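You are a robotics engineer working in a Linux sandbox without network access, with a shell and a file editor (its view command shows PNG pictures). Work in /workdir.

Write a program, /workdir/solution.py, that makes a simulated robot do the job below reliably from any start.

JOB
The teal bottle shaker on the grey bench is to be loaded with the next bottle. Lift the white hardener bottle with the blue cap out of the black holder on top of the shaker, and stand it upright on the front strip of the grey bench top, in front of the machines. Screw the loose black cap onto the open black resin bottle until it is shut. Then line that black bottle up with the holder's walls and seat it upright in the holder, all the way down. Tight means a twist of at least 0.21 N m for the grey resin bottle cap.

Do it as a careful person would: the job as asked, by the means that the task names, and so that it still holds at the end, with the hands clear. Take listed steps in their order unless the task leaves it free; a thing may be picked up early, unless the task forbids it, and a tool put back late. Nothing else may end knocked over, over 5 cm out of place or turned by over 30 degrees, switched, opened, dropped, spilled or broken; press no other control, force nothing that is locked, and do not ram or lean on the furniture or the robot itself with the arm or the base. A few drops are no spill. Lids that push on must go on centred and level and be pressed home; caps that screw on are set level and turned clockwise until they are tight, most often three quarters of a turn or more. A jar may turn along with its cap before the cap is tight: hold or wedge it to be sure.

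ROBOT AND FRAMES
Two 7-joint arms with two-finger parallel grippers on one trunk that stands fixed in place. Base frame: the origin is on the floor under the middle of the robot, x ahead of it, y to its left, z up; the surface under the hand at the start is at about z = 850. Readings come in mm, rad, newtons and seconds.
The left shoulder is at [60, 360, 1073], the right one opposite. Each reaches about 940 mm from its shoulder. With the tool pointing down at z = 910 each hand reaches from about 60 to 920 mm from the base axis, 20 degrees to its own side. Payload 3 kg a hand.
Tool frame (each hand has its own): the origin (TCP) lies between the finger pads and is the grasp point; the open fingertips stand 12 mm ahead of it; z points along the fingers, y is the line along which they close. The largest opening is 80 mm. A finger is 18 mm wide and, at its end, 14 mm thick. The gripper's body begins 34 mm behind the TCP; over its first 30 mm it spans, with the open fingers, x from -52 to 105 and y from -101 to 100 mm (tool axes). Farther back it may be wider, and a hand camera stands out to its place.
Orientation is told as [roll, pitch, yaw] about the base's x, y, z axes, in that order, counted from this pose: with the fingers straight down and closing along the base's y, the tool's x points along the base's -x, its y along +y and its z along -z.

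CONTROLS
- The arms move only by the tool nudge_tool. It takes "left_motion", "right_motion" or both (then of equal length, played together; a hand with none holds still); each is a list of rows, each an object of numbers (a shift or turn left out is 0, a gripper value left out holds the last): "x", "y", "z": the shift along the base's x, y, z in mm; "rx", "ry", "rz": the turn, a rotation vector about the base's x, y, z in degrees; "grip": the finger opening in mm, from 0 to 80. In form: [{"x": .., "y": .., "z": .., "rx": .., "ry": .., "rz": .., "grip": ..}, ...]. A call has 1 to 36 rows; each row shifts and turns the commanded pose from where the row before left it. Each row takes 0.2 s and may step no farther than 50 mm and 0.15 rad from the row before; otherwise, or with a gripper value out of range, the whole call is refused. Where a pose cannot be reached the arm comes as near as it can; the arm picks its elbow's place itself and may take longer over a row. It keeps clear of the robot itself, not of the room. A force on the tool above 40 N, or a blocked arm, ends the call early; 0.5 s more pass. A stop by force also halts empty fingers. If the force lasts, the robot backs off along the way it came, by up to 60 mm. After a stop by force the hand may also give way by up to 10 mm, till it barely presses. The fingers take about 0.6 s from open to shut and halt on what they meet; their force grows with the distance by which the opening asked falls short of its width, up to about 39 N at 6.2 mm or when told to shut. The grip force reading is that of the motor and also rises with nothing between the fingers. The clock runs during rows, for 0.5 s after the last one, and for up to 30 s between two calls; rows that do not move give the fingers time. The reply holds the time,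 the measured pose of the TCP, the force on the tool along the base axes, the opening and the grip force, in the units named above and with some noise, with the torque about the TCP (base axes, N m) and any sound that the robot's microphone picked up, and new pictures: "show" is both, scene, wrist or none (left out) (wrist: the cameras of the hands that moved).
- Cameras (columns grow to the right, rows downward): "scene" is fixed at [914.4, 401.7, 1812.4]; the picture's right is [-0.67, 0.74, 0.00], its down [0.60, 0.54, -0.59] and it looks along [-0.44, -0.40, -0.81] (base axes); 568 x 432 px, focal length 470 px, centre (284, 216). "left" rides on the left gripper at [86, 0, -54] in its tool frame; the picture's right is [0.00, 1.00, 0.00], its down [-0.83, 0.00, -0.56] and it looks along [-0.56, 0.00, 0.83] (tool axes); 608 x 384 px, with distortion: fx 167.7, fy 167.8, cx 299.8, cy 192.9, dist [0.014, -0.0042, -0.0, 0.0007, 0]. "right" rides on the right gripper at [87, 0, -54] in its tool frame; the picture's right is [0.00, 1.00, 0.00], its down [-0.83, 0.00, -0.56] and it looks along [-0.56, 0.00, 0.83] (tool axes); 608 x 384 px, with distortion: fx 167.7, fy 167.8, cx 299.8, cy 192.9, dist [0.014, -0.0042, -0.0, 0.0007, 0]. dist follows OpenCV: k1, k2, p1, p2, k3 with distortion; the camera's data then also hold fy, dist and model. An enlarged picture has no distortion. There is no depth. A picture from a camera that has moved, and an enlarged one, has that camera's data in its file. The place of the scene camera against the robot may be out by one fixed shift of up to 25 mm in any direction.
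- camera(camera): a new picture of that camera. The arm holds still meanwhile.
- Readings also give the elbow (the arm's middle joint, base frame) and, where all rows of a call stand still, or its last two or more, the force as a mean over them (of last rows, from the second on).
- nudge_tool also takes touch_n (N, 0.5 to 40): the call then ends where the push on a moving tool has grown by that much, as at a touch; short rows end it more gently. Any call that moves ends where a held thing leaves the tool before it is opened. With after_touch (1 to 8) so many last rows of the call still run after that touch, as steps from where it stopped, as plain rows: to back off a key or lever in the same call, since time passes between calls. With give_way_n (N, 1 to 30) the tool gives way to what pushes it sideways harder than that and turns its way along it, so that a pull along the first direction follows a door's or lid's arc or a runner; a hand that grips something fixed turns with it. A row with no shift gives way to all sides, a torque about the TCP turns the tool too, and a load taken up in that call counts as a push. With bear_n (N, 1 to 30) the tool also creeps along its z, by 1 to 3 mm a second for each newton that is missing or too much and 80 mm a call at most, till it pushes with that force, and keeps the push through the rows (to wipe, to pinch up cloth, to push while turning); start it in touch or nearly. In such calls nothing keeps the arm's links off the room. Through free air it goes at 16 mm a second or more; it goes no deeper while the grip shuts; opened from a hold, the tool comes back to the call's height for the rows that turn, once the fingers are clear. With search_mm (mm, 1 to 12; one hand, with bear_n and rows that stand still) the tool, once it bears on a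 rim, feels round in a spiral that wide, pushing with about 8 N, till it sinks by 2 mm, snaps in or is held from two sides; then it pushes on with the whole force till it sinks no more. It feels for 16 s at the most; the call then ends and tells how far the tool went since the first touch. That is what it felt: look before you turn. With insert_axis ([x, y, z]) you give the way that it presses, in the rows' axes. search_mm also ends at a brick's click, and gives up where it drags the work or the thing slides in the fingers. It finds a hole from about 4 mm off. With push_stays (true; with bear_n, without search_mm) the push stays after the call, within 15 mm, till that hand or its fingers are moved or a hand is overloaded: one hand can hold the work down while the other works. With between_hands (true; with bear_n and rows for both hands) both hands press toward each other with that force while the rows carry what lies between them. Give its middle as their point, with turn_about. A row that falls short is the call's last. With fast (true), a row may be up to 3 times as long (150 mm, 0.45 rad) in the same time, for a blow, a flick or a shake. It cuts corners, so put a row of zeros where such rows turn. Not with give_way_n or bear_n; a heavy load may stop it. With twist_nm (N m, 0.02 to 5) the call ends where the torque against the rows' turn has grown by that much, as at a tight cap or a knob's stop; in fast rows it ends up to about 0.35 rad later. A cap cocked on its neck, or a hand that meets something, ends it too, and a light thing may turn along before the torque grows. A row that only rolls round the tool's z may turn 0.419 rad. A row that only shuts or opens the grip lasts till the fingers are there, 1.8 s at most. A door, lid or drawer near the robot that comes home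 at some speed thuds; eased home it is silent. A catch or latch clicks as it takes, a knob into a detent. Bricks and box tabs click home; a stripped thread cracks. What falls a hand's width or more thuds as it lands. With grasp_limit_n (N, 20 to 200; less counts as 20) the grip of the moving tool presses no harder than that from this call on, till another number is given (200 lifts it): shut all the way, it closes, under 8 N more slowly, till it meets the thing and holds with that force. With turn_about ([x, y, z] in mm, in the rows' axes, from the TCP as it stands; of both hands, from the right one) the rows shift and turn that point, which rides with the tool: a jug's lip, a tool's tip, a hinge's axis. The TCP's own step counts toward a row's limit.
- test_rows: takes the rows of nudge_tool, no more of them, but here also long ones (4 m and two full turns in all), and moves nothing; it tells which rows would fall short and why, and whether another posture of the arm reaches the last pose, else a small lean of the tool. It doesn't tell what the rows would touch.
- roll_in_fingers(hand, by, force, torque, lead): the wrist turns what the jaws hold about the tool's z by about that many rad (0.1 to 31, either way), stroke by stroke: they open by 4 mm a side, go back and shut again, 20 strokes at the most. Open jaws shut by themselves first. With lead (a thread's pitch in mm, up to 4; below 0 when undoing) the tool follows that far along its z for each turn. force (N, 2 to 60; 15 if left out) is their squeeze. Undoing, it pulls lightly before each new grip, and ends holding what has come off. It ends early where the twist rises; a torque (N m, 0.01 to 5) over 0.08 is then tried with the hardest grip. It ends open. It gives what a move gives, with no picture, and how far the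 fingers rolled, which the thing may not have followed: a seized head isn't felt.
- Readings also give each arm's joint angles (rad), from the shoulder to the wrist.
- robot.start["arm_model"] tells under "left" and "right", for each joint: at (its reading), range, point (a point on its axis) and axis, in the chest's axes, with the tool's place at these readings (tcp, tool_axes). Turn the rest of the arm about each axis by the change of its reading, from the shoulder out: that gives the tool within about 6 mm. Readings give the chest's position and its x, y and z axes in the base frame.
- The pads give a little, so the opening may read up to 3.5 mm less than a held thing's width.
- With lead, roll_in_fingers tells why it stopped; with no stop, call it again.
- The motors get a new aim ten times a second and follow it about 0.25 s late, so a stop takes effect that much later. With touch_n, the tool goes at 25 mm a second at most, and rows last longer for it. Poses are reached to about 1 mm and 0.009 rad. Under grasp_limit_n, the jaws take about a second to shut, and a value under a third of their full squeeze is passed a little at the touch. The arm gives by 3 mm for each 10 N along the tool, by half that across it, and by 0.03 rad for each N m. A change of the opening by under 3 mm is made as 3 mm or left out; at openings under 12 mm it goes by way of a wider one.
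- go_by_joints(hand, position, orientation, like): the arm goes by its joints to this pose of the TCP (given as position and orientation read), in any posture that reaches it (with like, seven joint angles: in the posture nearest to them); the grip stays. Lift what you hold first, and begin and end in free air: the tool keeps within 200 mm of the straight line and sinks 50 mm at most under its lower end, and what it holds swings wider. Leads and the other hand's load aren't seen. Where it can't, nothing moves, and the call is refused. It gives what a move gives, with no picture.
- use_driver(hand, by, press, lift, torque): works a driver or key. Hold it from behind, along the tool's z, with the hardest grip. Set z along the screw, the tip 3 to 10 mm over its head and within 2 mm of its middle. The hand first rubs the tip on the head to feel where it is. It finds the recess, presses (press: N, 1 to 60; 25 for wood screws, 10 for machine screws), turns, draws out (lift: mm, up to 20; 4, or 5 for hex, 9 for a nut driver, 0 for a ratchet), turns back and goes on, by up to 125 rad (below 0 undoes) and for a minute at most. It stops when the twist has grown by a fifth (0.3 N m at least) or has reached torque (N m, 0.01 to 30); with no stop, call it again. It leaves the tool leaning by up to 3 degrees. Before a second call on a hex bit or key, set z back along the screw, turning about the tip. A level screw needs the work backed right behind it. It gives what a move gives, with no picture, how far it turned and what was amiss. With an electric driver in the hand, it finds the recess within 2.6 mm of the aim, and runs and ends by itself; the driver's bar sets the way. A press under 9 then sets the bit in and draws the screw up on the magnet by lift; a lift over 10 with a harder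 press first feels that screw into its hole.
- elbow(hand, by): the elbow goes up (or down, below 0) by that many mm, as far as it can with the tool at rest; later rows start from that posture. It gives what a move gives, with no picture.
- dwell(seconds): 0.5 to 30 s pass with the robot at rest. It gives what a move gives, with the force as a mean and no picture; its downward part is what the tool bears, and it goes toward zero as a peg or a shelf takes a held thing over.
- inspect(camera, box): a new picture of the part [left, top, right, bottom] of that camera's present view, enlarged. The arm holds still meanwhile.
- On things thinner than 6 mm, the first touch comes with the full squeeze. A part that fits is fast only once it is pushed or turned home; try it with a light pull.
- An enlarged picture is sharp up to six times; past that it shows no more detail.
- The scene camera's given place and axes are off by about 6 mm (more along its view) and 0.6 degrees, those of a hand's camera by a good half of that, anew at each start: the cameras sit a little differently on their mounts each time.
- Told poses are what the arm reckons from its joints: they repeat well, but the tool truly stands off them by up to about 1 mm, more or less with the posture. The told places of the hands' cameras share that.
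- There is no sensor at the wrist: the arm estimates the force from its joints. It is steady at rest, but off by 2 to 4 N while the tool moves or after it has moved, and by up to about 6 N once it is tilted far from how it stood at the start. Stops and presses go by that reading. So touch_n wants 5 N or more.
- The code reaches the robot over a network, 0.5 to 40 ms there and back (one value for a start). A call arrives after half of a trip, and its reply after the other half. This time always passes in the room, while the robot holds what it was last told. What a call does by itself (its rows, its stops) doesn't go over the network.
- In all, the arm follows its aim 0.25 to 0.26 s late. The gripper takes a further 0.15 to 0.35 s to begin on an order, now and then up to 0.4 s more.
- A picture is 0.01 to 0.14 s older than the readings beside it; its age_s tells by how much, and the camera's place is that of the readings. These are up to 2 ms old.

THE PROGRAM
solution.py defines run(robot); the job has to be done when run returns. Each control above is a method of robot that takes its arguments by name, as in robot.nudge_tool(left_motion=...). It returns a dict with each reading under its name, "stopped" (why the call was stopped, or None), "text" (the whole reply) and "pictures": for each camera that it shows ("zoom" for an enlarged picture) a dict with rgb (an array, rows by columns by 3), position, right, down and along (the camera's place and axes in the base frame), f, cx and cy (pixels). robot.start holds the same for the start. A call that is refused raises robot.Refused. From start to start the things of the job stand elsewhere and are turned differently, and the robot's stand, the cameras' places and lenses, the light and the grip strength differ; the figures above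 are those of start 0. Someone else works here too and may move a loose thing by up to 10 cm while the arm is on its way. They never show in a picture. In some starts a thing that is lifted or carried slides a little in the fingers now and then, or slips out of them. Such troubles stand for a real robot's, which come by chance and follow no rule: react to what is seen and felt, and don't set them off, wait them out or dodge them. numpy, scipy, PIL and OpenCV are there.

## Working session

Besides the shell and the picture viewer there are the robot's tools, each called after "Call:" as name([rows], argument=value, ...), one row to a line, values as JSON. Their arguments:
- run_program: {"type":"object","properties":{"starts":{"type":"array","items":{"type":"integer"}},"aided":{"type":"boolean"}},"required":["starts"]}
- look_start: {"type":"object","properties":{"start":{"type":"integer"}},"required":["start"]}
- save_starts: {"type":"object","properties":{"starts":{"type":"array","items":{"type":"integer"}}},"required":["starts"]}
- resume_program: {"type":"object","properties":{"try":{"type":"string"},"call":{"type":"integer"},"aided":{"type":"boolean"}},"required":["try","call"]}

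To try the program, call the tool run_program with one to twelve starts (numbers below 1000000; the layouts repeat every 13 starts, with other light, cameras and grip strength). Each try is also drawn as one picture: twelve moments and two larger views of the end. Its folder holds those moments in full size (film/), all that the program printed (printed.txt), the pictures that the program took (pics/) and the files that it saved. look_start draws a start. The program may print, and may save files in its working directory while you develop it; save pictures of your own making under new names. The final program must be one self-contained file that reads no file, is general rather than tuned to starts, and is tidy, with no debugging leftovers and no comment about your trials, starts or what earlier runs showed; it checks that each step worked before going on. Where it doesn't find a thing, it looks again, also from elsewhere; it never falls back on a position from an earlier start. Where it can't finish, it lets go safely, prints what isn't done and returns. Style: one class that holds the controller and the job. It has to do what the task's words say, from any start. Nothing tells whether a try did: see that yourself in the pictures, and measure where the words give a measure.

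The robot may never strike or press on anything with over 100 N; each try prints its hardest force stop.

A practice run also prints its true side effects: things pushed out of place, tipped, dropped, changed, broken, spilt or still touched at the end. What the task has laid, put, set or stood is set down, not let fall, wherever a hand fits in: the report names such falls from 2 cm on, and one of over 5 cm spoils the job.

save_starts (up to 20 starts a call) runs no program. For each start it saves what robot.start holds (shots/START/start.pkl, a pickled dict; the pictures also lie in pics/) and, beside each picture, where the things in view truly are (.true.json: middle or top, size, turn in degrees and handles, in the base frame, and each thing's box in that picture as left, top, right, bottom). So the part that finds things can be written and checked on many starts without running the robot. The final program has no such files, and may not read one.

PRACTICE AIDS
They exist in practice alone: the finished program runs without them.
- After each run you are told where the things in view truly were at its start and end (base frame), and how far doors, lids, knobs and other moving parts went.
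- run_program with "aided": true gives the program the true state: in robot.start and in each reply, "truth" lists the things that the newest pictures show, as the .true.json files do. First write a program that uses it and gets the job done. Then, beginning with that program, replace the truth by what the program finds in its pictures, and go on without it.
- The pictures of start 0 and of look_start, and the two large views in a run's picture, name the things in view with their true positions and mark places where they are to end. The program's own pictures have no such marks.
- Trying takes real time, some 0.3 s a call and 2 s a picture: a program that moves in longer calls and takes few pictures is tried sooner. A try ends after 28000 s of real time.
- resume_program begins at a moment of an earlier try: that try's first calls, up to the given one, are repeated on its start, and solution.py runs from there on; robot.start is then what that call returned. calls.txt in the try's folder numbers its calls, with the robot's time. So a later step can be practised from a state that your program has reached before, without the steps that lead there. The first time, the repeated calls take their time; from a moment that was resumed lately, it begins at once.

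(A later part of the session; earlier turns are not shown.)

View /workdir/runs/039_start511/film.png

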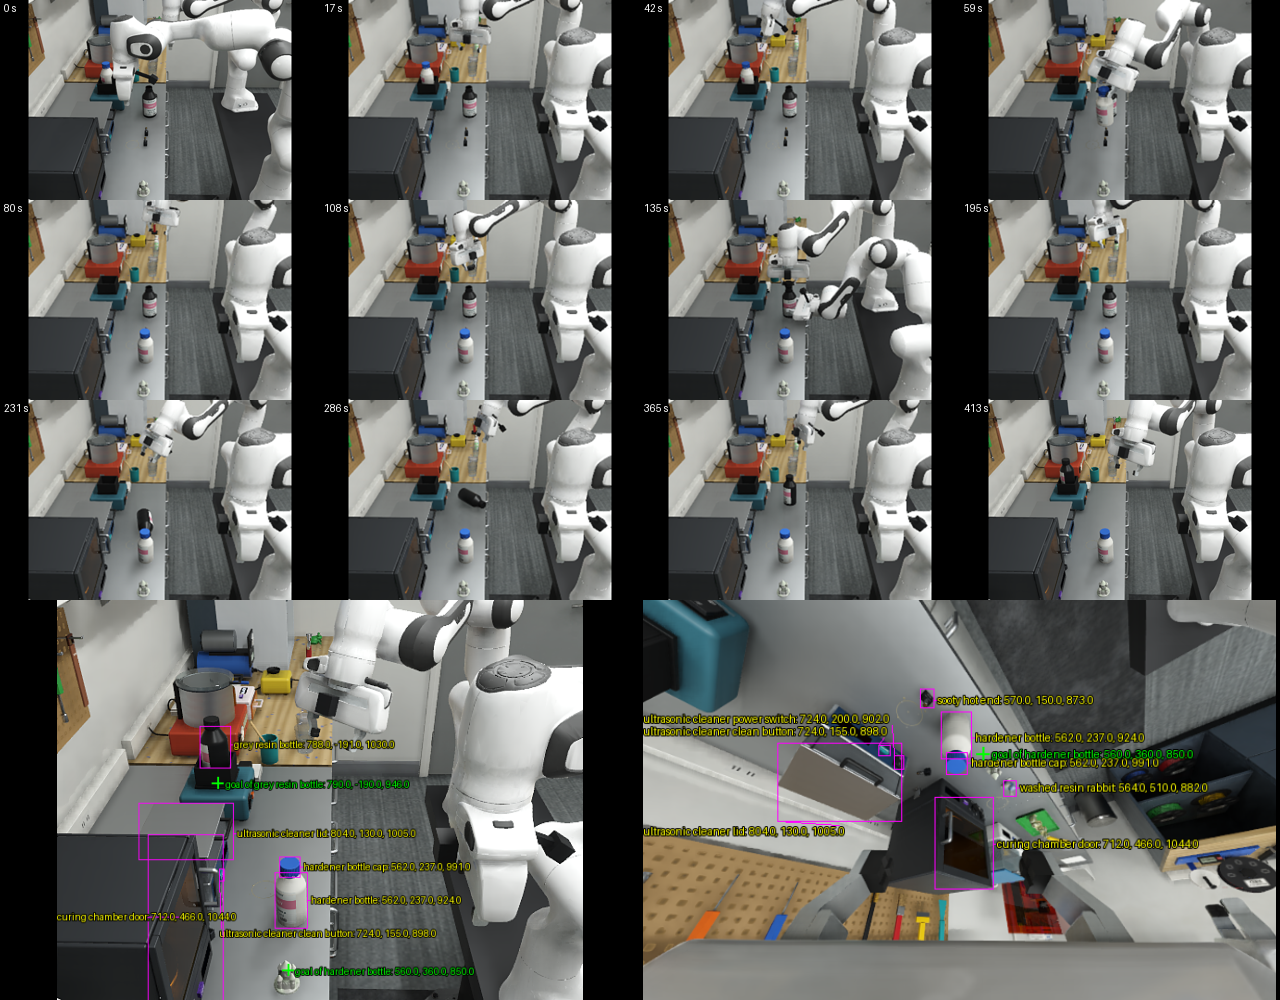

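View /workdir/runs/039_start507/film.png

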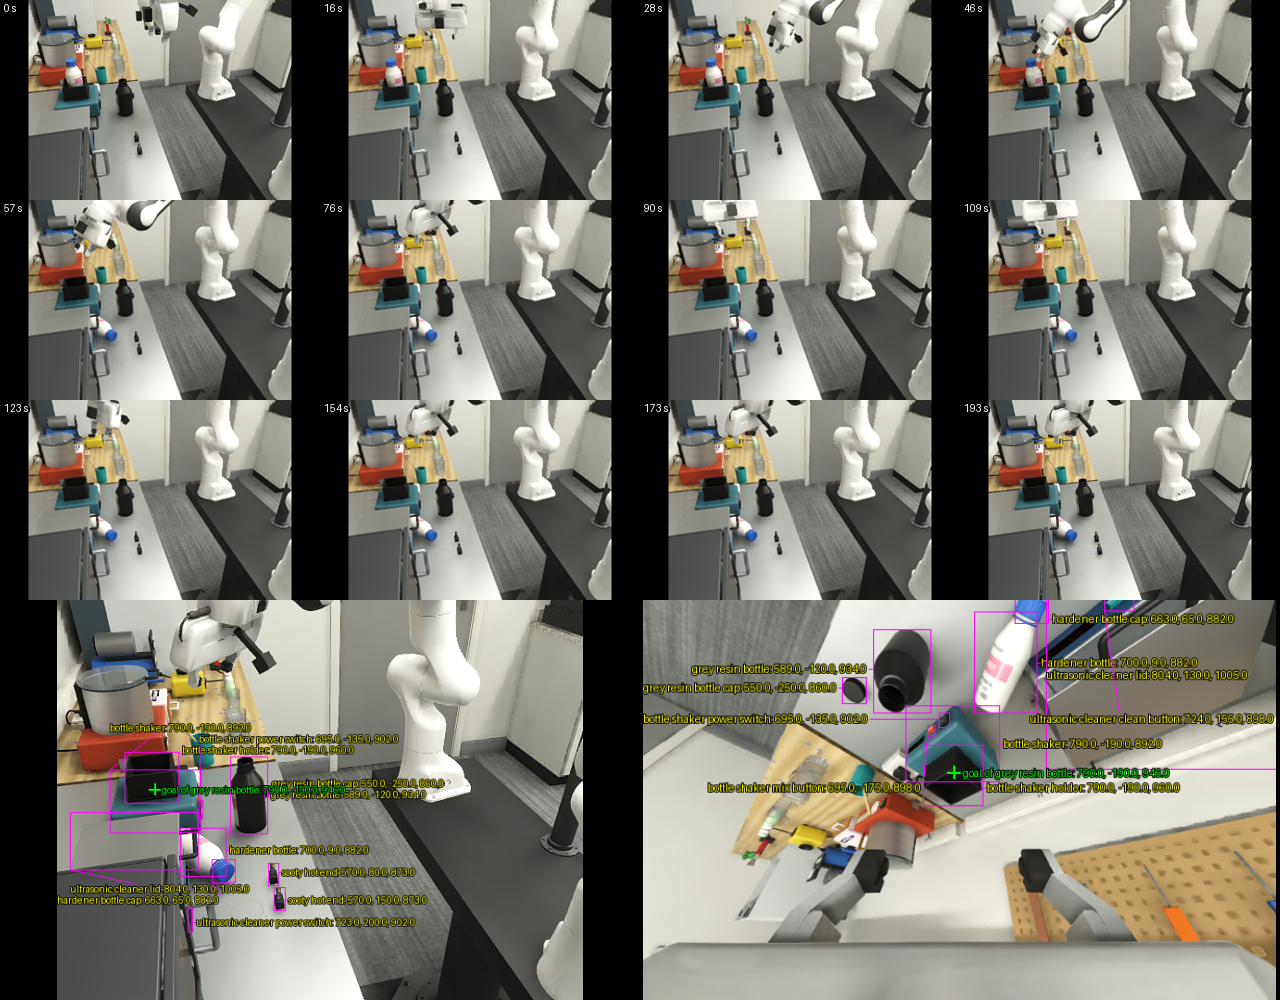

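```bash
cd /workdir; ls; ls dev; sed -n 1,330p dev/main.py
```

```text
dev
pics
runs
shots
solution.py
start0
summ.py
v
base.py
e1.py
e2.py
e3.py
e4.py
e5.py
e6.py
e7.py
e8.py
e9.py
fv.py
inj_cap.py
inj_drop.py
inj_flip.py
inj_move.py
inj_resume.py
inj_swing.py
kin.py
main.py
main_v1.py
main_v2.py
main_v3.py
main_v4.py
main_v5.py
main_v6.py
meas.py
mk.sh
out.sh
prof.pkl
prof.py
rp.py
sheet.py
show.sh
state.py
sum.py
t1.py
t2.py
t3.py
t4.py
t5.py
t6.py
t7.py
t8.py
tail.py
vis.py
"""Loads the bottle shaker: hardener out, resin bottle capped, lined up and seated.

Lengths are in mm and places in the base frame. Things are found by fitting their outlines to
enlarged pictures of the right hand's camera, whose mount is measured first. The right hand does
the handling; the left one holds the resin bottle while its cap is screwed on.
"""
import warnings
from contextlib import suppress
from itertools import product
from types import SimpleNamespace

import cv2
import numpy as np
from scipy.ndimage import distance_transform_edt, map_coordinates, median_filter
from scipy.optimize import least_squares
from scipy.spatial.transform import Rotation

UP = np.array([0.0, 0.0, 1.0])
UPRIGHT = np.eye(3)
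LYING = Rotation.from_euler("y", 90, degrees=True).as_matrix()
FINGERS_DOWN = np.diag([-1.0, 1.0, -1.0])
SIDE_GRIP = Rotation.from_euler("yz", [-90, -10], degrees=True).as_matrix() @ np.diag([1, -1, -1])
AHEAD = SIDE_GRIP[:, 2]
RIGHT_SHOULDER = np.array([60.0, -360.0])
LEFT_PARK = np.array([300.0, 560.0, 1230.0])
LEFT_SIDE_POSTURE = [1.6, -0.1, -0.6, 2.45, -2.2, 1.1, -0.65]
HAND_BOXES = np.array([[[-52, -101, -250], [52, 101, -34]],     # the gripper's body, in tool axes
                       [[0, -40, -250], [110, 40, -34]]])       # its camera
HAND_YAWS = range(-50, 190, 10)
DRAG_LEAN = 30
OPEN = 80
ROUND_CAP = 35.5                # the least opening on a cap; the bare neck is narrower
PALM_ROOM = 7                   # the TCP stops short of a bottle's axis, for the palm to clear it

BENCH_Z = 850.0
WORK_AREA = np.array([600.0, -150.0, BENCH_Z])  # the middle of the first search
HOLDER_FLOOR_Z = BENCH_Z + 96
TRAVEL_Z = BENCH_Z + 335        # a bottle that hangs from the hand clears the machines
CAP_TRAVEL_Z = BENCH_Z + 205    # the cap clears the bottles
LOOK_Z = BENCH_Z + 380
STRIP_MIDDLE = 80               # from the bench's front edge
LABEL_HALF_ANGLE = 76           # degrees
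TIGHT_NM = 0.4
LEAST_TURN = 3.0                # rad; a cap that is tight sooner is cocked
ATTEMPTS = 8


# ---------------------------------------------------------------- shapes

def solid(name, profile, colour="black", hold=0.0, support=0.35, unseen=(0, 0), square=False):
    """An upright solid from its (height, radius) profile; a square one has half widths.

    hold is the height at which it is gripped, support the share of its outline that a picture
    has to bear out, and unseen the heights between which a label or a wall may hide the outline."""
    z, r = np.array(profile, float).T
    levels = np.union1d(z, np.arange(z[0], z[-1], 1.0))
    return SimpleNamespace(name=name, key_z=z, key_r=r, z=levels, r=np.interp(levels, z, r),
                           radius=r.max(), colour=colour, hold=hold,
                           support=support, unseen=unseen, square=square)


CAP_PROFILE = [(0, 19.9), (17.5, 20), (19, 19.7), (20, 18.4)]
BLUE_CAP_PROFILE = [(126.4, 19.9), (148.5, 20.2), (150.2, 19.8), (151.2, 19)]
BODY_PROFILE = [(0, 33), (1.2, 34.5), (4, 35.9), (110, 35.9), (114, 35.4), (120, 33.1),
                (145.4, 17.3), (145.6, 19.9), (147.6, 19.9), (147.8, 16.9)]
OPEN_PROFILE = BODY_PROFILE + [(167.3, 16.9), (168, 16.2)]
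SHUT_PROFILE = BODY_PROFILE + [(151.8, 16.9)] + [(152 + z, r) for z, r in CAP_PROFILE]
BLACK_CAP = solid("the black cap", CAP_PROFILE, hold=16, support=0.7)
HARDENER = solid("the hardener", BLUE_CAP_PROFILE, "blue", hold=137, support=0.6)
OPEN_BOTTLE = solid("the resin bottle", OPEN_PROFILE, hold=168, unseen=(12, 112))
SHUT_BOTTLE = solid("the resin bottle", SHUT_PROFILE, hold=158, unseen=(12, 112))
SEATED_BOTTLE = solid("the resin bottle", SHUT_PROFILE, hold=158, unseen=(-1, 112))
SHAKER = solid("the shaker", [(z, 93) for z in range(0, 91, 10)], square=True)
HOLDER = solid("the holder", [(-1, 50.5), (2.1, 50.5), (2.2, 47.7), (52.4, 47.7)],
               support=0.6, square=True)


def section(shape, count):
    """Points round a slice of unit radius (or half width)."""
    angle = np.arange(count) * 2 * np.pi / count
    ring = np.column_stack([np.cos(angle), np.sin(angle)])
    return ring / np.abs(ring).max(axis=1, keepdims=True) if shape.square else ring


def slices(shape, foot, axes):
    """Rings of points round the shape at the heights of its profile."""
    ring = section(shape, 48)
    return np.array([foot + np.column_stack([ring * r, np.full(len(ring), z)]) @ axes.T
                     for z, r in zip(shape.key_z, shape.key_r)])


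# ---------------------------------------------------------------- geometry

def level(place, z):
    return np.array([place[0], place[1], z], float)


def apart(one, other):
    """The level distance between two places."""
    return float(np.hypot(one[0] - other[0], one[1] - other[1]))


def bearing(vector):
    return float(np.degrees(np.arctan2(vector[1], vector[0])))


def turned(yaw):
    return Rotation.from_euler("z", yaw, degrees=True).as_matrix()


def tilt(axes):
    return float(np.degrees(np.arccos(np.clip(axes[2, 2], -1, 1))))


def lies(seen):
    return tilt(seen.axes) > 45


def tool(yaw, lean=0.0):
    """Tool axes with the fingers down, leaning forward toward the bearing yaw (degrees)."""
    return Rotation.from_euler("yz", [-lean, yaw], degrees=True).as_matrix() @ FINGERS_DOWN


def outward(place):
    """The bearing from the right shoulder: the hand reaches farthest leaning that way."""
    return bearing(place[:2] - RIGHT_SHOULDER)


def to_quarter_turn(angle):
    """The least turn (degrees) that brings the angle to a multiple of 90."""
    return 45 - (angle + 45) % 90


def hand_gap(position, rotation, obstacles):
    """How far the hand's body stays from the obstacles' points with the TCP at a pose."""
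    local = ((obstacles - position) @ rotation)[:, None]
    beyond = np.maximum(np.maximum(local - HAND_BOXES[:, 1], HAND_BOXES[:, 0] - local), 0)
    return np.linalg.norm(beyond, axis=2).min()


def clear_grip(position, obstacles, blocked):
    """The yaw that keeps the hand, fingers down at a TCP position, clear of the obstacles' points.

    Yaws near the blocked ones are left out. None if no way is clear."""
    yaws = [yaw for yaw in HAND_YAWS if all(abs(yaw - other) > 35 for other in blocked)]
    gaps = {yaw: hand_gap(position, tool(yaw), obstacles) for yaw in yaws}
    clear = [yaw for yaw in yaws if gaps[yaw] > 10]
    return max(clear, key=lambda yaw: min(gaps[yaw], 35) - abs(yaw - 80) / 30, default=None)


def lying_grip(position, along, front_x):
    """The yaw at which the hand takes a lying bottle's body and stays short of front_x.

    The camera is to be on the side of the cap, if it can. None if there is no room."""
    corners = np.array([corner for box in HAND_BOXES for corner in product(*box.T)])
    for side in (180, 0):
        yaw = (bearing(along) + side + 100) % 360 - 100
        if -55 < yaw < 215 and (position + corners @ tool(yaw).T)[:, 0].max() < front_x:
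            return yaw
    return None


# ---------------------------------------------------------------- pictures

def make_view(picture, mount):
    """A picture with its camera; mount corrects the camera's place (mm) and axes (rad)."""
    axes = np.column_stack([picture["right"], picture["down"], picture["along"]])
    axes = Rotation.from_matrix(axes).as_matrix()
    return SimpleNamespace(
        picture=picture, rgb=picture["rgb"],
        origin=np.asarray(picture["position"]) + axes @ mount[:3],
        axes=axes @ Rotation.from_rotvec(mount[3:]).as_matrix(),
        focal=np.array([picture["f"], picture.get("fy", picture["f"])]),
        centre=np.array([picture["cx"], picture["cy"]]) - 0.5,
        size=np.array(picture["rgb"].shape[1::-1]), dist=picture.get("dist"))


def project(view, points):
    """Pixels of base-frame points; those out of the lens's field land far outside."""
    local = (np.asarray(points, float) - view.origin) @ view.axes
    depth = np.maximum(local[..., 2], 1e-3)
    x, y = local[..., 0] / depth, local[..., 1] / depth
    if view.dist is not None:
        k1, k2, p1, p2, k3 = view.dist
        near = x * x + y * y < 6
        r2 = np.where(near, x * x + y * y, 0)
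        gain = 1 + r2 * (k1 + r2 * (k2 + r2 * k3))
        x, y = (x * gain + near * (2 * p1 * x * y + p2 * (r2 + 2 * x * x)),
                y * gain + near * (2 * p2 * x * y + p1 * (r2 + 2 * y * y)))
    return np.clip(np.stack([x, y], -1) * view.focal + view.centre, -2e4, 2e4)


def in_picture(view, pixels, margin=0):
    return np.all((pixels >= margin) & (pixels <= view.size - 1 - margin), axis=-1)


def sample(image, pixels):
    """Bilinear values of a one-channel image."""
    return map_coordinates(image.astype(np.float32), [pixels[..., 1], pixels[..., 0]],
                           order=1, mode="nearest")


def likeness(rgb, colour):
    """An image that is high on the colour and low on its surroundings."""
    red, green, blue = np.moveaxis(rgb.astype(np.float32), -1, 0)
    if colour == "blue":
        return 2 * np.clip((blue - (red + green) / 2) / (blue + 20), 0, 1)
    return -np.log(np.maximum(np.maximum(red, green), blue) + 12)


def grid(centre, span, step):
    """Places on a level square round centre, indexed by x and y."""
    offsets = np.arange(-span, span + step / 2, step)
    x, y = np.meshgrid(offsets, offsets, indexing="ij")
    return centre + np.dstack([x, y, np.zeros_like(x)])


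def outline_scores(view, shape, places, margin):
    """For each foot place, how well the picture shows the round, upright shape there (0 to 1)."""
    ring = section(shape, 16)
    drop = view.origin[2] - places[0, 2]
    scale = drop / (drop - shape.key_z)
    offset = places[:, :2] - view.origin[:2]
    # Seen on the plane of its foot, the shape is a row of scaled slices.
    outer = np.argmax(((offset @ ring.T)[..., None] + shape.key_r) * scale, axis=-1)
    rim = (offset[:, None] + ring * shape.key_r[outer][..., None]) * scale[outer][..., None]
    rim = np.concatenate([rim, (rim + np.roll(rim, 1, axis=1)) / 2], axis=1)
    normal = np.concatenate([ring, (ring + np.roll(ring, 1, axis=0)) / 2])
    image = likeness(view.rgb, shape.colour)

    def values(flat):
        heights = np.full(flat.shape[:2], places[0, 2])
        pixels = project(view, np.dstack([flat + view.origin[:2], heights]))
        return sample(image, pixels), in_picture(view, pixels)

    inside, _ = values(rim - margin * normal)
    outside, seen = values(rim + margin * normal)
    core, _ = values((offset[:, None] + 10 * ring[::2]) * drop / (drop - np.quantile(shape.z, 0.8)))
    edge = np.clip((inside - outside) / 0.6, 0, 1) * seen
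    filled = np.clip((core - np.median(outside, axis=1, keepdims=True)) / 0.6, 0, 1)
    return edge.mean(axis=1) * (0.5 + 0.5 * filled.mean(axis=1))


def likely_places(view, shape, near, span):
    """Up to three foot places for the shape, level with near and within span of it, best first."""
    places = grid(near, span, 4.0).reshape(-1, 3)
    scores = outline_scores(view, shape, places, 5.0)
    found = []
    for _ in range(3):
        place = places[np.argmax(scores)]
        close = grid(place, 6, 1.0).reshape(-1, 3)
        fine = outline_scores(view, shape, close, 3.0)
        found.append((fine.max(), close[np.argmax(fine)]))
        scores = np.where(np.linalg.norm(places - place, axis=1) < 30, 0, scores)
    return [place for score, place in sorted(found, key=lambda pair: -pair[0]) if score > 0.3]


def lying_poses(view, shape, near):
    """Up to three poses in which the black shape may lie on the bench round near, best first."""
    image = likeness(view.rgb, shape.colour)
    z = shape.z[(shape.z < shape.unseen[0]) | (shape.z > shape.unseen[1])][3::4]
    places = grid(level(near, BENCH_Z + shape.radius), 320, 4.0).reshape(-1, 3)
    pixels = project(view, places)
    shade = sample(image, pixels)
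    places = places[in_picture(view, pixels) & (shade > np.median(shade) + 0.5)]
    turns = [turned(yaw) @ LYING for yaw in range(0, 360, 5)]
    scores, found = np.zeros((len(turns), len(places))), []
    for row, axes in zip(scores, turns):
        side = np.cross(axes[:, 2], places - view.origin)[:, None]
        side /= np.linalg.norm(side, axis=2, keepdims=True)
        spine = places[:, None] + (z - shape.hold)[:, None] * axes[:, 2]
        radii = np.interp(z, shape.z, shape.r)[:, None]
        inside, outside = (np.hstack([sample(image, project(view, spine + sign * reach * side))
                                      for sign in (1, -1)]) for reach in (radii - 5, radii + 5))
        row[:] = np.clip((inside - outside) / 0.6, 0, 1).mean(axis=1)
    while len(found) < 3 and scores.max(initial=0) > 0.3:
        turn, index = np.unravel_index(np.argmax(scores), scores.shape)
        found.append((places[index] - shape.hold * turns[turn][:, 2], turns[turn]))
        scores[:, np.linalg.norm(places - places[index], axis=1) < 40] = 0
    return found


def ray_gaps(view, shape, foot, axes, pixels):
    """By how many mm the rays through pixels of an enlarged picture miss each slice."""
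    rays = np.column_stack([(pixels - view.centre) / view.focal, np.ones(len(pixels))])
    rays = rays @ view.axes.T @ axes
    eye = (view.origin - foot) @ axes
    length = (shape.z - eye[2]) / rays[:, 2:]
    x, y = eye[0] + length * rays[:, :1], eye[1] + length * rays[:, 1:2]
    return (np.maximum(np.abs(x), np.abs(y)) if shape.square else np.hypot(x, y)) - shape.r


def outline(view, shape, foot, axes):
    """Evenly spread pixels on the outline that the shape would have."""
    mask = np.zeros(view.size[::-1], np.uint8)
    rings = np.round(project(view, slices(shape, foot, axes))).astype(np.int32)
    for lower, upper in zip(rings, rings[1:]):
        cv2.fillConvexPoly(mask, cv2.convexHull(np.vstack([lower, upper])), 1)
    contours, _ = cv2.findContours(mask, cv2.RETR_EXTERNAL, cv2.CHAIN_APPROX_NONE)
    pixels = np.vstack([contour[:, 0] for contour in contours] + [np.zeros((0, 2))])
    pixels = pixels[::max(1, len(pixels) // 200)]
    heights = shape.z[np.argmin(ray_gaps(view, shape, foot, axes, pixels), axis=1)]
    return pixels[(heights <= shape.unseen[0]) | (heights >= shape.unseen[1])]


def find_edges(view, shape, foot, axes, reach):
    """The picture's edges within reach (mm) of the shape's outline."""
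    pixels = outline(view, shape, foot, axes)
    total = max(len(pixels), 1)
    pixels = pixels[in_picture(view, pixels, 3)]
    slope = np.column_stack([ray_gaps(view, shape, foot, axes, pixels + step).min(axis=1)
                             - ray_gaps(view, shape, foot, axes, pixels - step).min(axis=1)
                             for step in np.eye(2) / 2])
    steepness = np.maximum(np.linalg.norm(slope, axis=1), 1e-3)
    normal = slope / steepness[:, None]
    pixel_size = np.linalg.norm(foot + UP * shape.z.mean() - view.origin) / view.focal[0]
    half = int(max(reach / pixel_size, 4)) + 3
    along = np.arange(-half, half + 1)
    lines = pixels[:, None] + along[:, None] * normal[:, None]
    smooth = cv2.GaussianBlur(view.rgb.astype(np.float32), (0, 0), 1.0)
    values = sample(likeness(smooth, shape.colour), lines)
    step = (values[:, :-4] - values[:, 4:]) * in_picture(view, lines[:, 2:-2], 2)
    peak = np.argmax(step * np.exp(-0.5 * (along[2:-2] / half) ** 2), axis=1)
    clear = step[np.arange(len(pixels)), peak] > 0.2
    # The edge itself lies at the centre of the fall in the plain, not the logarithmic, picture.
    plain = -smooth.mean(axis=2) if shape.colour == "black" else smooth[..., 2] - smooth[..., 0]
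    fall = np.maximum(-np.gradient(sample(plain, lines), axis=1), 0) ** 2
    fall *= np.abs(along - along[peak + 2][:, None]) <= 3
    shift = fall @ along / np.maximum(fall.sum(axis=1), 1e-6)
    return SimpleNamespace(pixels=(pixels + shift[:, None] * normal)[clear], total=total,
```

```bash
cd /workdir; sed -n 330,690p dev/main.py
```

```text
    return SimpleNamespace(pixels=(pixels + shift[:, None] * normal)[clear], total=total,
                           weight=(pixel_size / steepness)[clear])


def misfit(view, shape, foot, axes, edges):
    """How far (mm, across the line of sight) each edge lies outside the shape's outline."""
    return ray_gaps(view, shape, foot, axes, edges.pixels).min(axis=1) * edges.weight


def soften(error):
    """Residuals whose squares follow Cauchy's loss, so that stray edges count for little."""
    return np.sign(error) * np.sqrt(np.log1p(error ** 2)) / 3


def fit(view, shape, foot, axes, slack, reach):
    """The pose of the shape that fits an enlarged picture.

    slack is how far (mm, rad) the given pose may be off, along and about its own axes."""
    slack = np.array(slack, float)
    pivot = UP * shape.hold

    def pose(change):
        new_axes = axes @ Rotation.from_rotvec(change[3:] * slack[3:]).as_matrix()
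        return foot + axes @ (pivot + change[:3] * slack[:3]) - new_axes @ pivot, new_axes

    def residuals(change, edges, scale):
        return np.r_[soften(misfit(view, shape, *pose(change), edges) / scale), change]

    change = np.zeros(6)
    for span in (reach, reach / 2, 1.5, 1.0):
        edges = find_edges(view, shape, *pose(change), span)
        change = least_squares(residuals, change, args=(edges, span / 4), max_nfev=25).x
    foot, axes = pose(change)
    support = np.sum(np.abs(misfit(view, shape, foot, axes, edges)) < 0.7) / edges.total
    return SimpleNamespace(shape=shape, foot=foot, axes=axes, held_at=foot + axes @ pivot,
                           view=view, edges=edges, support=support)


def calibrate(things):
    """The camera mount under which the sightings of each thing on the bench agree.

    things holds a list of fits for each thing. Also gives the worst sighting's misfit (mm)."""
    spread = np.array([3, 3, 4, 0.005, 0.005, 0.005])

    def errors(unknown):
        return [misfit(make_view(seen.view.picture, unknown[:6] * spread), seen.shape,
                       level(place, BENCH_Z), UPRIGHT, seen.edges)
                for place, sightings in zip(unknown[6:].reshape(-1, 2), things)
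                for seen in sightings]

    def residuals(unknown, scale):
        return np.r_[soften(np.concatenate(errors(unknown)) / scale), unknown[:6]]

    places = [np.median([seen.foot[:2] for seen in sightings], axis=0) for sightings in things]
    unknown = np.r_[np.zeros(6), np.ravel(places)]
    for scale in (2.0, 0.5):
        unknown = least_squares(residuals, unknown, args=(scale,), max_nfev=25).x
    return unknown[:6] * spread, max(np.median(np.abs(error)) for error in errors(unknown))


def upside_down(cap):
    """Whether the black cap, seen from above, shows a dark hollow within a lighter rim."""
    ring = np.column_stack([section(cap.shape, 32), np.zeros(32)])
    top = cap.foot + cap.shape.z[-1] * cap.axes[:, 2]
    inner, rim = (np.median(sample(cap.view.rgb.mean(axis=2), project(cap.view, top + r * ring)))
                  for r in (14, 18.5))
    return inner < 0.55 * rim


def label_bearing(bottle):
    """The bearing of the resin bottle's label, from an end of its pink band; None if none shows."""
    angles = bearing(bottle.view.origin - bottle.foot) + np.arange(-62, 63)
    ring = bottle.shape.radius * np.array([turned(angle)[:, 0] for angle in angles])
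    band = bottle.foot + ring + np.arange(72, 86, 2)[:, None, None] * bottle.axes[:, 2]
    pixels = project(bottle.view, band)
    red, green = (sample(bottle.view.rgb[..., channel], pixels).mean(axis=0) for channel in (0, 1))
    window = np.r_[np.ones(6), 0, -np.ones(6)] / 6
    rise = np.convolve(np.log(red + 10), window, "valid")
    pinker = np.convolve((red - green) / (red + 10), window, "valid")
    strength = np.abs(rise) * (pinker * np.sign(rise) > 0.08)
    end = np.argmax(strength)
    if strength[end] < 0.5 or end in (0, len(strength) - 1):
        return None
    return angles[end + 6] + np.sign(rise[end]) * LABEL_HALF_ANGLE


def free_spot(view, near, avoid):
    """A free place on the bench's front strip, away from the places to avoid; None if none shows.

    near lies on the bench, in the part that is searched. Bare bench shows no edges."""
    step = 2.0
    places = grid(near, 200, step)
    pixels = project(view, places)
    grey = sample(np.log(cv2.GaussianBlur(view.rgb, (0, 0), 0.8).mean(axis=2) + 15), pixels)
    slope_x, slope_y = np.gradient(cv2.GaussianBlur(grey, (0, 0), 1.0))
    seen = in_picture(view, pixels, 4)
    lengthwise = np.median(slope_x * seen, axis=1)
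    sharp = np.abs(lengthwise - median_filter(lengthwise, 31)) > 0.018
    fronts = places[sharp & (places[:, 0, 0] < near[0]), 0, 0] - 1.5 * step
    if not len(fronts):
        return None
    room = step * distance_transform_edt(np.pad(seen & (np.hypot(slope_x, slope_y) < 0.04), 1))
    good = (room[1:-1, 1:-1] > 65) & (np.abs(places[..., 0] - fronts.max() - STRIP_MIDDLE) < 3)
    for place in avoid:
        good &= np.linalg.norm(places[..., :2] - place[:2], axis=-1) > 200
    return min(places[good], key=lambda place: apart(place, RIGHT_SHOULDER), default=None)


# ---------------------------------------------------------------- the robot

class ShakerLoader:
    """The controller and the job. A step that goes wrong raises RuntimeError and is tried anew."""

    def __init__(self, robot):
        self.robot = robot
        self.now = dict(robot.start)
        self.mount = np.zeros(6)
        # Each loose thing has its present shape and the place where its foot last stood.
        self.cap = SimpleNamespace(shape=BLACK_CAP, place=None)
        self.bottle = SimpleNamespace(shape=OPEN_BOTTLE, place=None)
        self.hardener = SimpleNamespace(shape=HARDENER, place=None)
        self.holder = None          # the middle of its floor
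        self.walls = None           # the bearing of its walls
        self.strip_x = None         # the middle of the bench's front strip
        self.unloaded = False       # whether the hardener has been set down there
        self.load = None            # the thing in the right hand
        self.taken_with = None      # the tool axes with which it was picked up
        self.vain_reaches = []      # (place, yaw) at which something blocked the hand at the cap
        self.cap_turn = 0.0         # rad, since the cap was set on
        self.left_grasp = None      # the left hand's aim at the bottle, while it is out there
        self.left_parked = None     # its joint angles when parked

    # ---- moving

    def call(self, control, **arguments):
        reply = getattr(self.robot, control)(**arguments)
        self.now.update(reply)
        if self.load is not None and not self.holding():
            lost, self.load = self.load, None
            lost.place = self.ground(self.position())
            raise RuntimeError(f"{lost.shape.name} slipped out of the fingers")
        return reply

    def rows(self, hand, rows, **options):
        """Plays rows and tells why they were stopped, if they were."""
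        return self.call("nudge_tool", **{f"{hand}_motion": rows}, **options)["stopped"]

    def position(self, hand="right"):
        return np.array(self.now[f"{hand}_position"], float)

    def rotation(self, hand="right"):
        angles = self.now[f"{hand}_orientation"]
        return Rotation.from_euler("xyz", angles).as_matrix() @ FINGERS_DOWN

    def ground(self, place):
        """The place on the holder's floor or on the bench that lies under a place."""
        over_holder = self.holder is not None and apart(place, self.holder) < 40
        return level(place, HOLDER_FLOOR_Z if over_holder else BENCH_Z)

    def holding(self):
        return 30 < self.now["right_grip_width"] < 46

    def grip(self, opening, hand="right"):
        self.rows(hand, [{"grip": opening}, {}, {}])
        return self.now[f"{hand}_grip_width"]

    def move(self, position, rotation=None, step=35, hand="right", **options):
        """A straight move in rows of at most step mm, checked for arrival."""
        rotation = self.rotation(hand) if rotation is None else rotation
        for _ in range(3):
            shift = position - self.position(hand)
            turn = Rotation.from_matrix(rotation @ self.rotation(hand).T).as_rotvec()
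            count = int(max(np.linalg.norm(shift) / step, np.linalg.norm(turn) / 0.12)) + 1
            values = np.r_[shift, np.degrees(turn)] / count
            row = dict(zip(("x", "y", "z", "rx", "ry", "rz"), values.tolist()))
            stopped = self.rows(hand, [row] * min(count, 35) + [{}], **options)
            if stopped:
                raise RuntimeError(f"the {hand} hand was stopped: {stopped}")
            left_over = Rotation.from_matrix(rotation @ self.rotation(hand).T).magnitude()
            if np.linalg.norm(position - self.position(hand)) < 2.5 and left_over < 0.025:
                return
        raise RuntimeError(f"the {hand} hand did not get to {np.round(position)}")

    def travel_z(self):
        return CAP_TRAVEL_Z if self.load is self.cap else TRAVEL_Z

    def rise(self):
        if self.position()[2] < self.travel_z() - 5:
            self.move(level(self.position(), self.travel_z()), step=25)

    def travel(self, position, rotation):
        """Takes the right hand over the top of everything to a pose."""
        turn = Rotation.from_matrix(rotation @ self.rotation().T).magnitude()
        if apart(position, self.position()) > 25 or turn > 0.2:
            self.rise()
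            self.move(level(position, max(position[2], self.travel_z())), rotation, step=30)
        self.move(position, rotation, step=25)

    def descend(self, position, rotation):
        """Takes the empty right hand down among the things, so gently that a touch stops it."""
        self.travel(level(position, TRAVEL_Z), rotation)
        self.move(position, rotation, step=10, touch_n=12)

    def swing_left(self, position, rotation, posture):
        with warnings.catch_warnings():
            warnings.simplefilter("ignore")     # a level tool has no unique roll and yaw
            angles = Rotation.from_matrix(rotation @ FINGERS_DOWN.T).as_euler("xyz")
        for _ in range(ATTEMPTS):
            with suppress(self.robot.Refused):  # a refused swing moves nothing: ask again
                self.call("go_by_joints", hand="left", position=position.tolist(),
                          orientation=angles.tolist(), like=posture)
            if np.linalg.norm(position - self.position("left")) < 10:
                return
        raise RuntimeError(f"the left arm did not swing to {np.round(position)}")

    def lower_to_touch(self, depth, hand="right"):
        """Lowers a hand gently by up to depth; tells whether it met something."""
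        count = min(int(depth / 2.5), 36)
        return bool(self.rows(hand, [{"z": -depth / count}] * count, touch_n=6))

    # ---- seeing

    def look(self):
        return make_view(self.call("camera", camera="right")["pictures"]["right"], self.mount)

    def look_from(self, place, yaw):
        """Points the camera at a place from above, along the bearing yaw."""
        offset = (place - 60 * turned(yaw)[:, 0])[:2] - RIGHT_SHOULDER
        offset *= min(1, 650 / np.linalg.norm(offset))
        self.travel(level(RIGHT_SHOULDER + offset, LOOK_Z), tool(yaw, 20))

    def enlarge(self, view, shape, foot, axes=UPRIGHT):
        """An enlarged view of where the shape is expected; None if that is out of sight."""
        pixels = project(view, slices(shape, foot, axes)).reshape(-1, 2)
        pixels = pixels[in_picture(view, pixels)]
        if len(pixels) < 48:
            return None
        middle = (pixels.min(axis=0) + pixels.max(axis=0)) / 2
        half = np.maximum(np.ptp(pixels, axis=0) * 0.55 + 12, view.size / 12)
        box = np.r_[np.maximum(middle - half, 0), np.minimum(middle + half, view.size)]
        reply = self.call("inspect", camera="right", box=[int(edge) for edge in box])
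        return make_view(reply["pictures"]["zoom"], self.mount)

    def locate(self, shape, near, span=0, lying=False):
        """The shape standing upright within span of near (0: right there); None if not seen.

        With lying, it may also lie on the bench round there."""
        view = self.look()
        for place in likely_places(view, shape, near, span) if span else [near]:
            zoom = self.enlarge(view, shape, place)
            seen = zoom and fit(zoom, shape, place, UPRIGHT, (15, 15, 1.5, 0.02, 0.02, 0), 6)
            if (seen and seen.support > shape.support and tilt(seen.axes) < 6
                    and abs(seen.foot[2] - near[2]) < 8):
                return seen
        for foot, axes in lying_poses(view, shape, near) if lying else []:
            zoom = self.enlarge(view, shape, foot, axes)
            seen = zoom and fit(zoom, shape, foot, axes, (0.3, 10, 10, 0.15, 0.005, 0), 8)
            if seen and seen.support > 0.6:
                return seen
        return None

    def find(self, thing, span=130, lying=False):
        """Renews a thing's place: looks from here, then from other sides and farther afield."""
        seen = self.locate(thing.shape, thing.place, span, lying)
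        for yaw in (outward(thing.place), 100, -40):
            if seen is None:
                self.look_from(thing.place, yaw)
                seen = self.locate(thing.shape, thing.place, max(span, 260), lying)
        if seen is None:
            raise RuntimeError(f"{thing.shape.name} is not to be found")
        thing.place = level(seen.held_at, BENCH_Z if lies(seen) else thing.place[2])
        return seen

    def stands(self, thing):
        """The thing as seen, if it stands at its place; else None."""
        seen = self.locate(thing.shape, thing.place)
        return seen if seen and apart(seen.held_at, thing.place) < 8 else None

    def confirm(self, thing):
        seen = self.stands(thing)
        if seen is None:
            raise RuntimeError(f"{thing.shape.name} does not stand where it is expected")
        return seen

    def in_hand(self):
        """The tool axes that hold the load upright, and the offset from the TCP to its foot.

        A load that seems to have slid by less than the fit's doubt sits as it was taken."""
        shape, rotation = self.load.shape, self.rotation()
        doubt = 4 if self.load is self.cap else 1.5     # the black cap blends with the fingers
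        as_taken = -shape.hold * UP
        zoom = self.enlarge(self.look(), shape, self.position() + as_taken)
        for swing, slide in product((0, -6, 6, -12, 12), range(0, 31, 6)):
            angles = [swing, bearing(rotation[:, 1]) - 90]
            axes = Rotation.from_euler("yz", angles, degrees=True).as_matrix()
            foot = self.position() - (shape.hold + slide) * axes[:, 2]
            seen = fit(zoom, shape, foot, axes, (5, 0.5, 5, 0.02, 0.06, 0), 14)
            if seen.support > 0.6:
                offset = seen.foot - self.position()
                if np.linalg.norm(offset - as_taken) < doubt and tilt(seen.axes) < 5:
                    break
                upright = Rotation.align_vectors([UP], [seen.axes[:, 2]])[0].as_matrix()
                return upright @ rotation, upright @ offset
        return rotation, as_taken

    # ---- handling

    def pick(self, thing, rotation):
        """Takes a thing by its cap and lifts it."""
        grasp = thing.shape.hold * UP
        self.descend(thing.place + grasp - 45 * rotation[:, 2], rotation)
        self.confirm(thing)
        self.move(thing.place + grasp, rotation, step=8, touch_n=10)
        self.grip(0)
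        if not self.holding():
            raise RuntimeError(f"the fingers missed {thing.shape.name}")
        self.load, self.taken_with = thing, rotation
        self.move(self.position() + 20 * UP, rotation, step=8)
        self.rise()

    def lower_onto(self, place, rotation):
        """Lowers the load upright until it rests; tells whether it rests at the place."""
        # How the load sits in the fingers shows best against the bare strip.
        over_strip = [min(place[0], self.strip_x + 50), place[1]]
        self.travel(level(over_strip, self.travel_z()), rotation)
        rotation, offset = self.in_hand()
        self.travel(place - offset + 83 * UP, rotation)
        return self.lower_to_touch(100) and -6 < (self.position() + offset - place)[2] < 14

    def put_down(self, place, rotation):
        if not any(self.lower_onto(place, rotation) for _ in range(2)):
            raise RuntimeError(f"{self.load.shape.name} does not come to rest at its place")
        self.load.place = place
        self.let_go()

    def release(self):
        self.load = None
        self.grip(OPEN)

    def let_go(self):
        self.release()
        self.move(self.position() - 45 * self.rotation()[:, 2], step=12)

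    def drag(self, top, shift, yaw):
        """Presses the shut fingertips on a thing's top, and draws them along by a level shift."""
        self.descend(top + 35 * UP, tool(yaw, DRAG_LEAN))
        self.grip(0)
        if self.lower_to_touch(30):
            stroke = [{"x": shift[0] / 12, "y": shift[1] / 12}] * 12
            self.rows("right", [{"z": -3}] + stroke + [{}])
        self.move(self.position() + 30 * UP, step=8)
        self.release()

    def draw_cap_out(self, cap, obstacles):
        """Drags the cap toward the open. One that stands on its edge is thereby tipped over."""
        if lies(cap):
            top = cap.foot + cap.shape.z.mean() * cap.axes[:, 2] + cap.shape.radius * UP
            ways = cap.axes[:, 2], -cap.axes[:, 2]
        else:
            top = cap.foot + cap.shape.z[-1] * UP
            ways = [turned(angle)[:, 0] for angle in range(0, 360, 30)]
```

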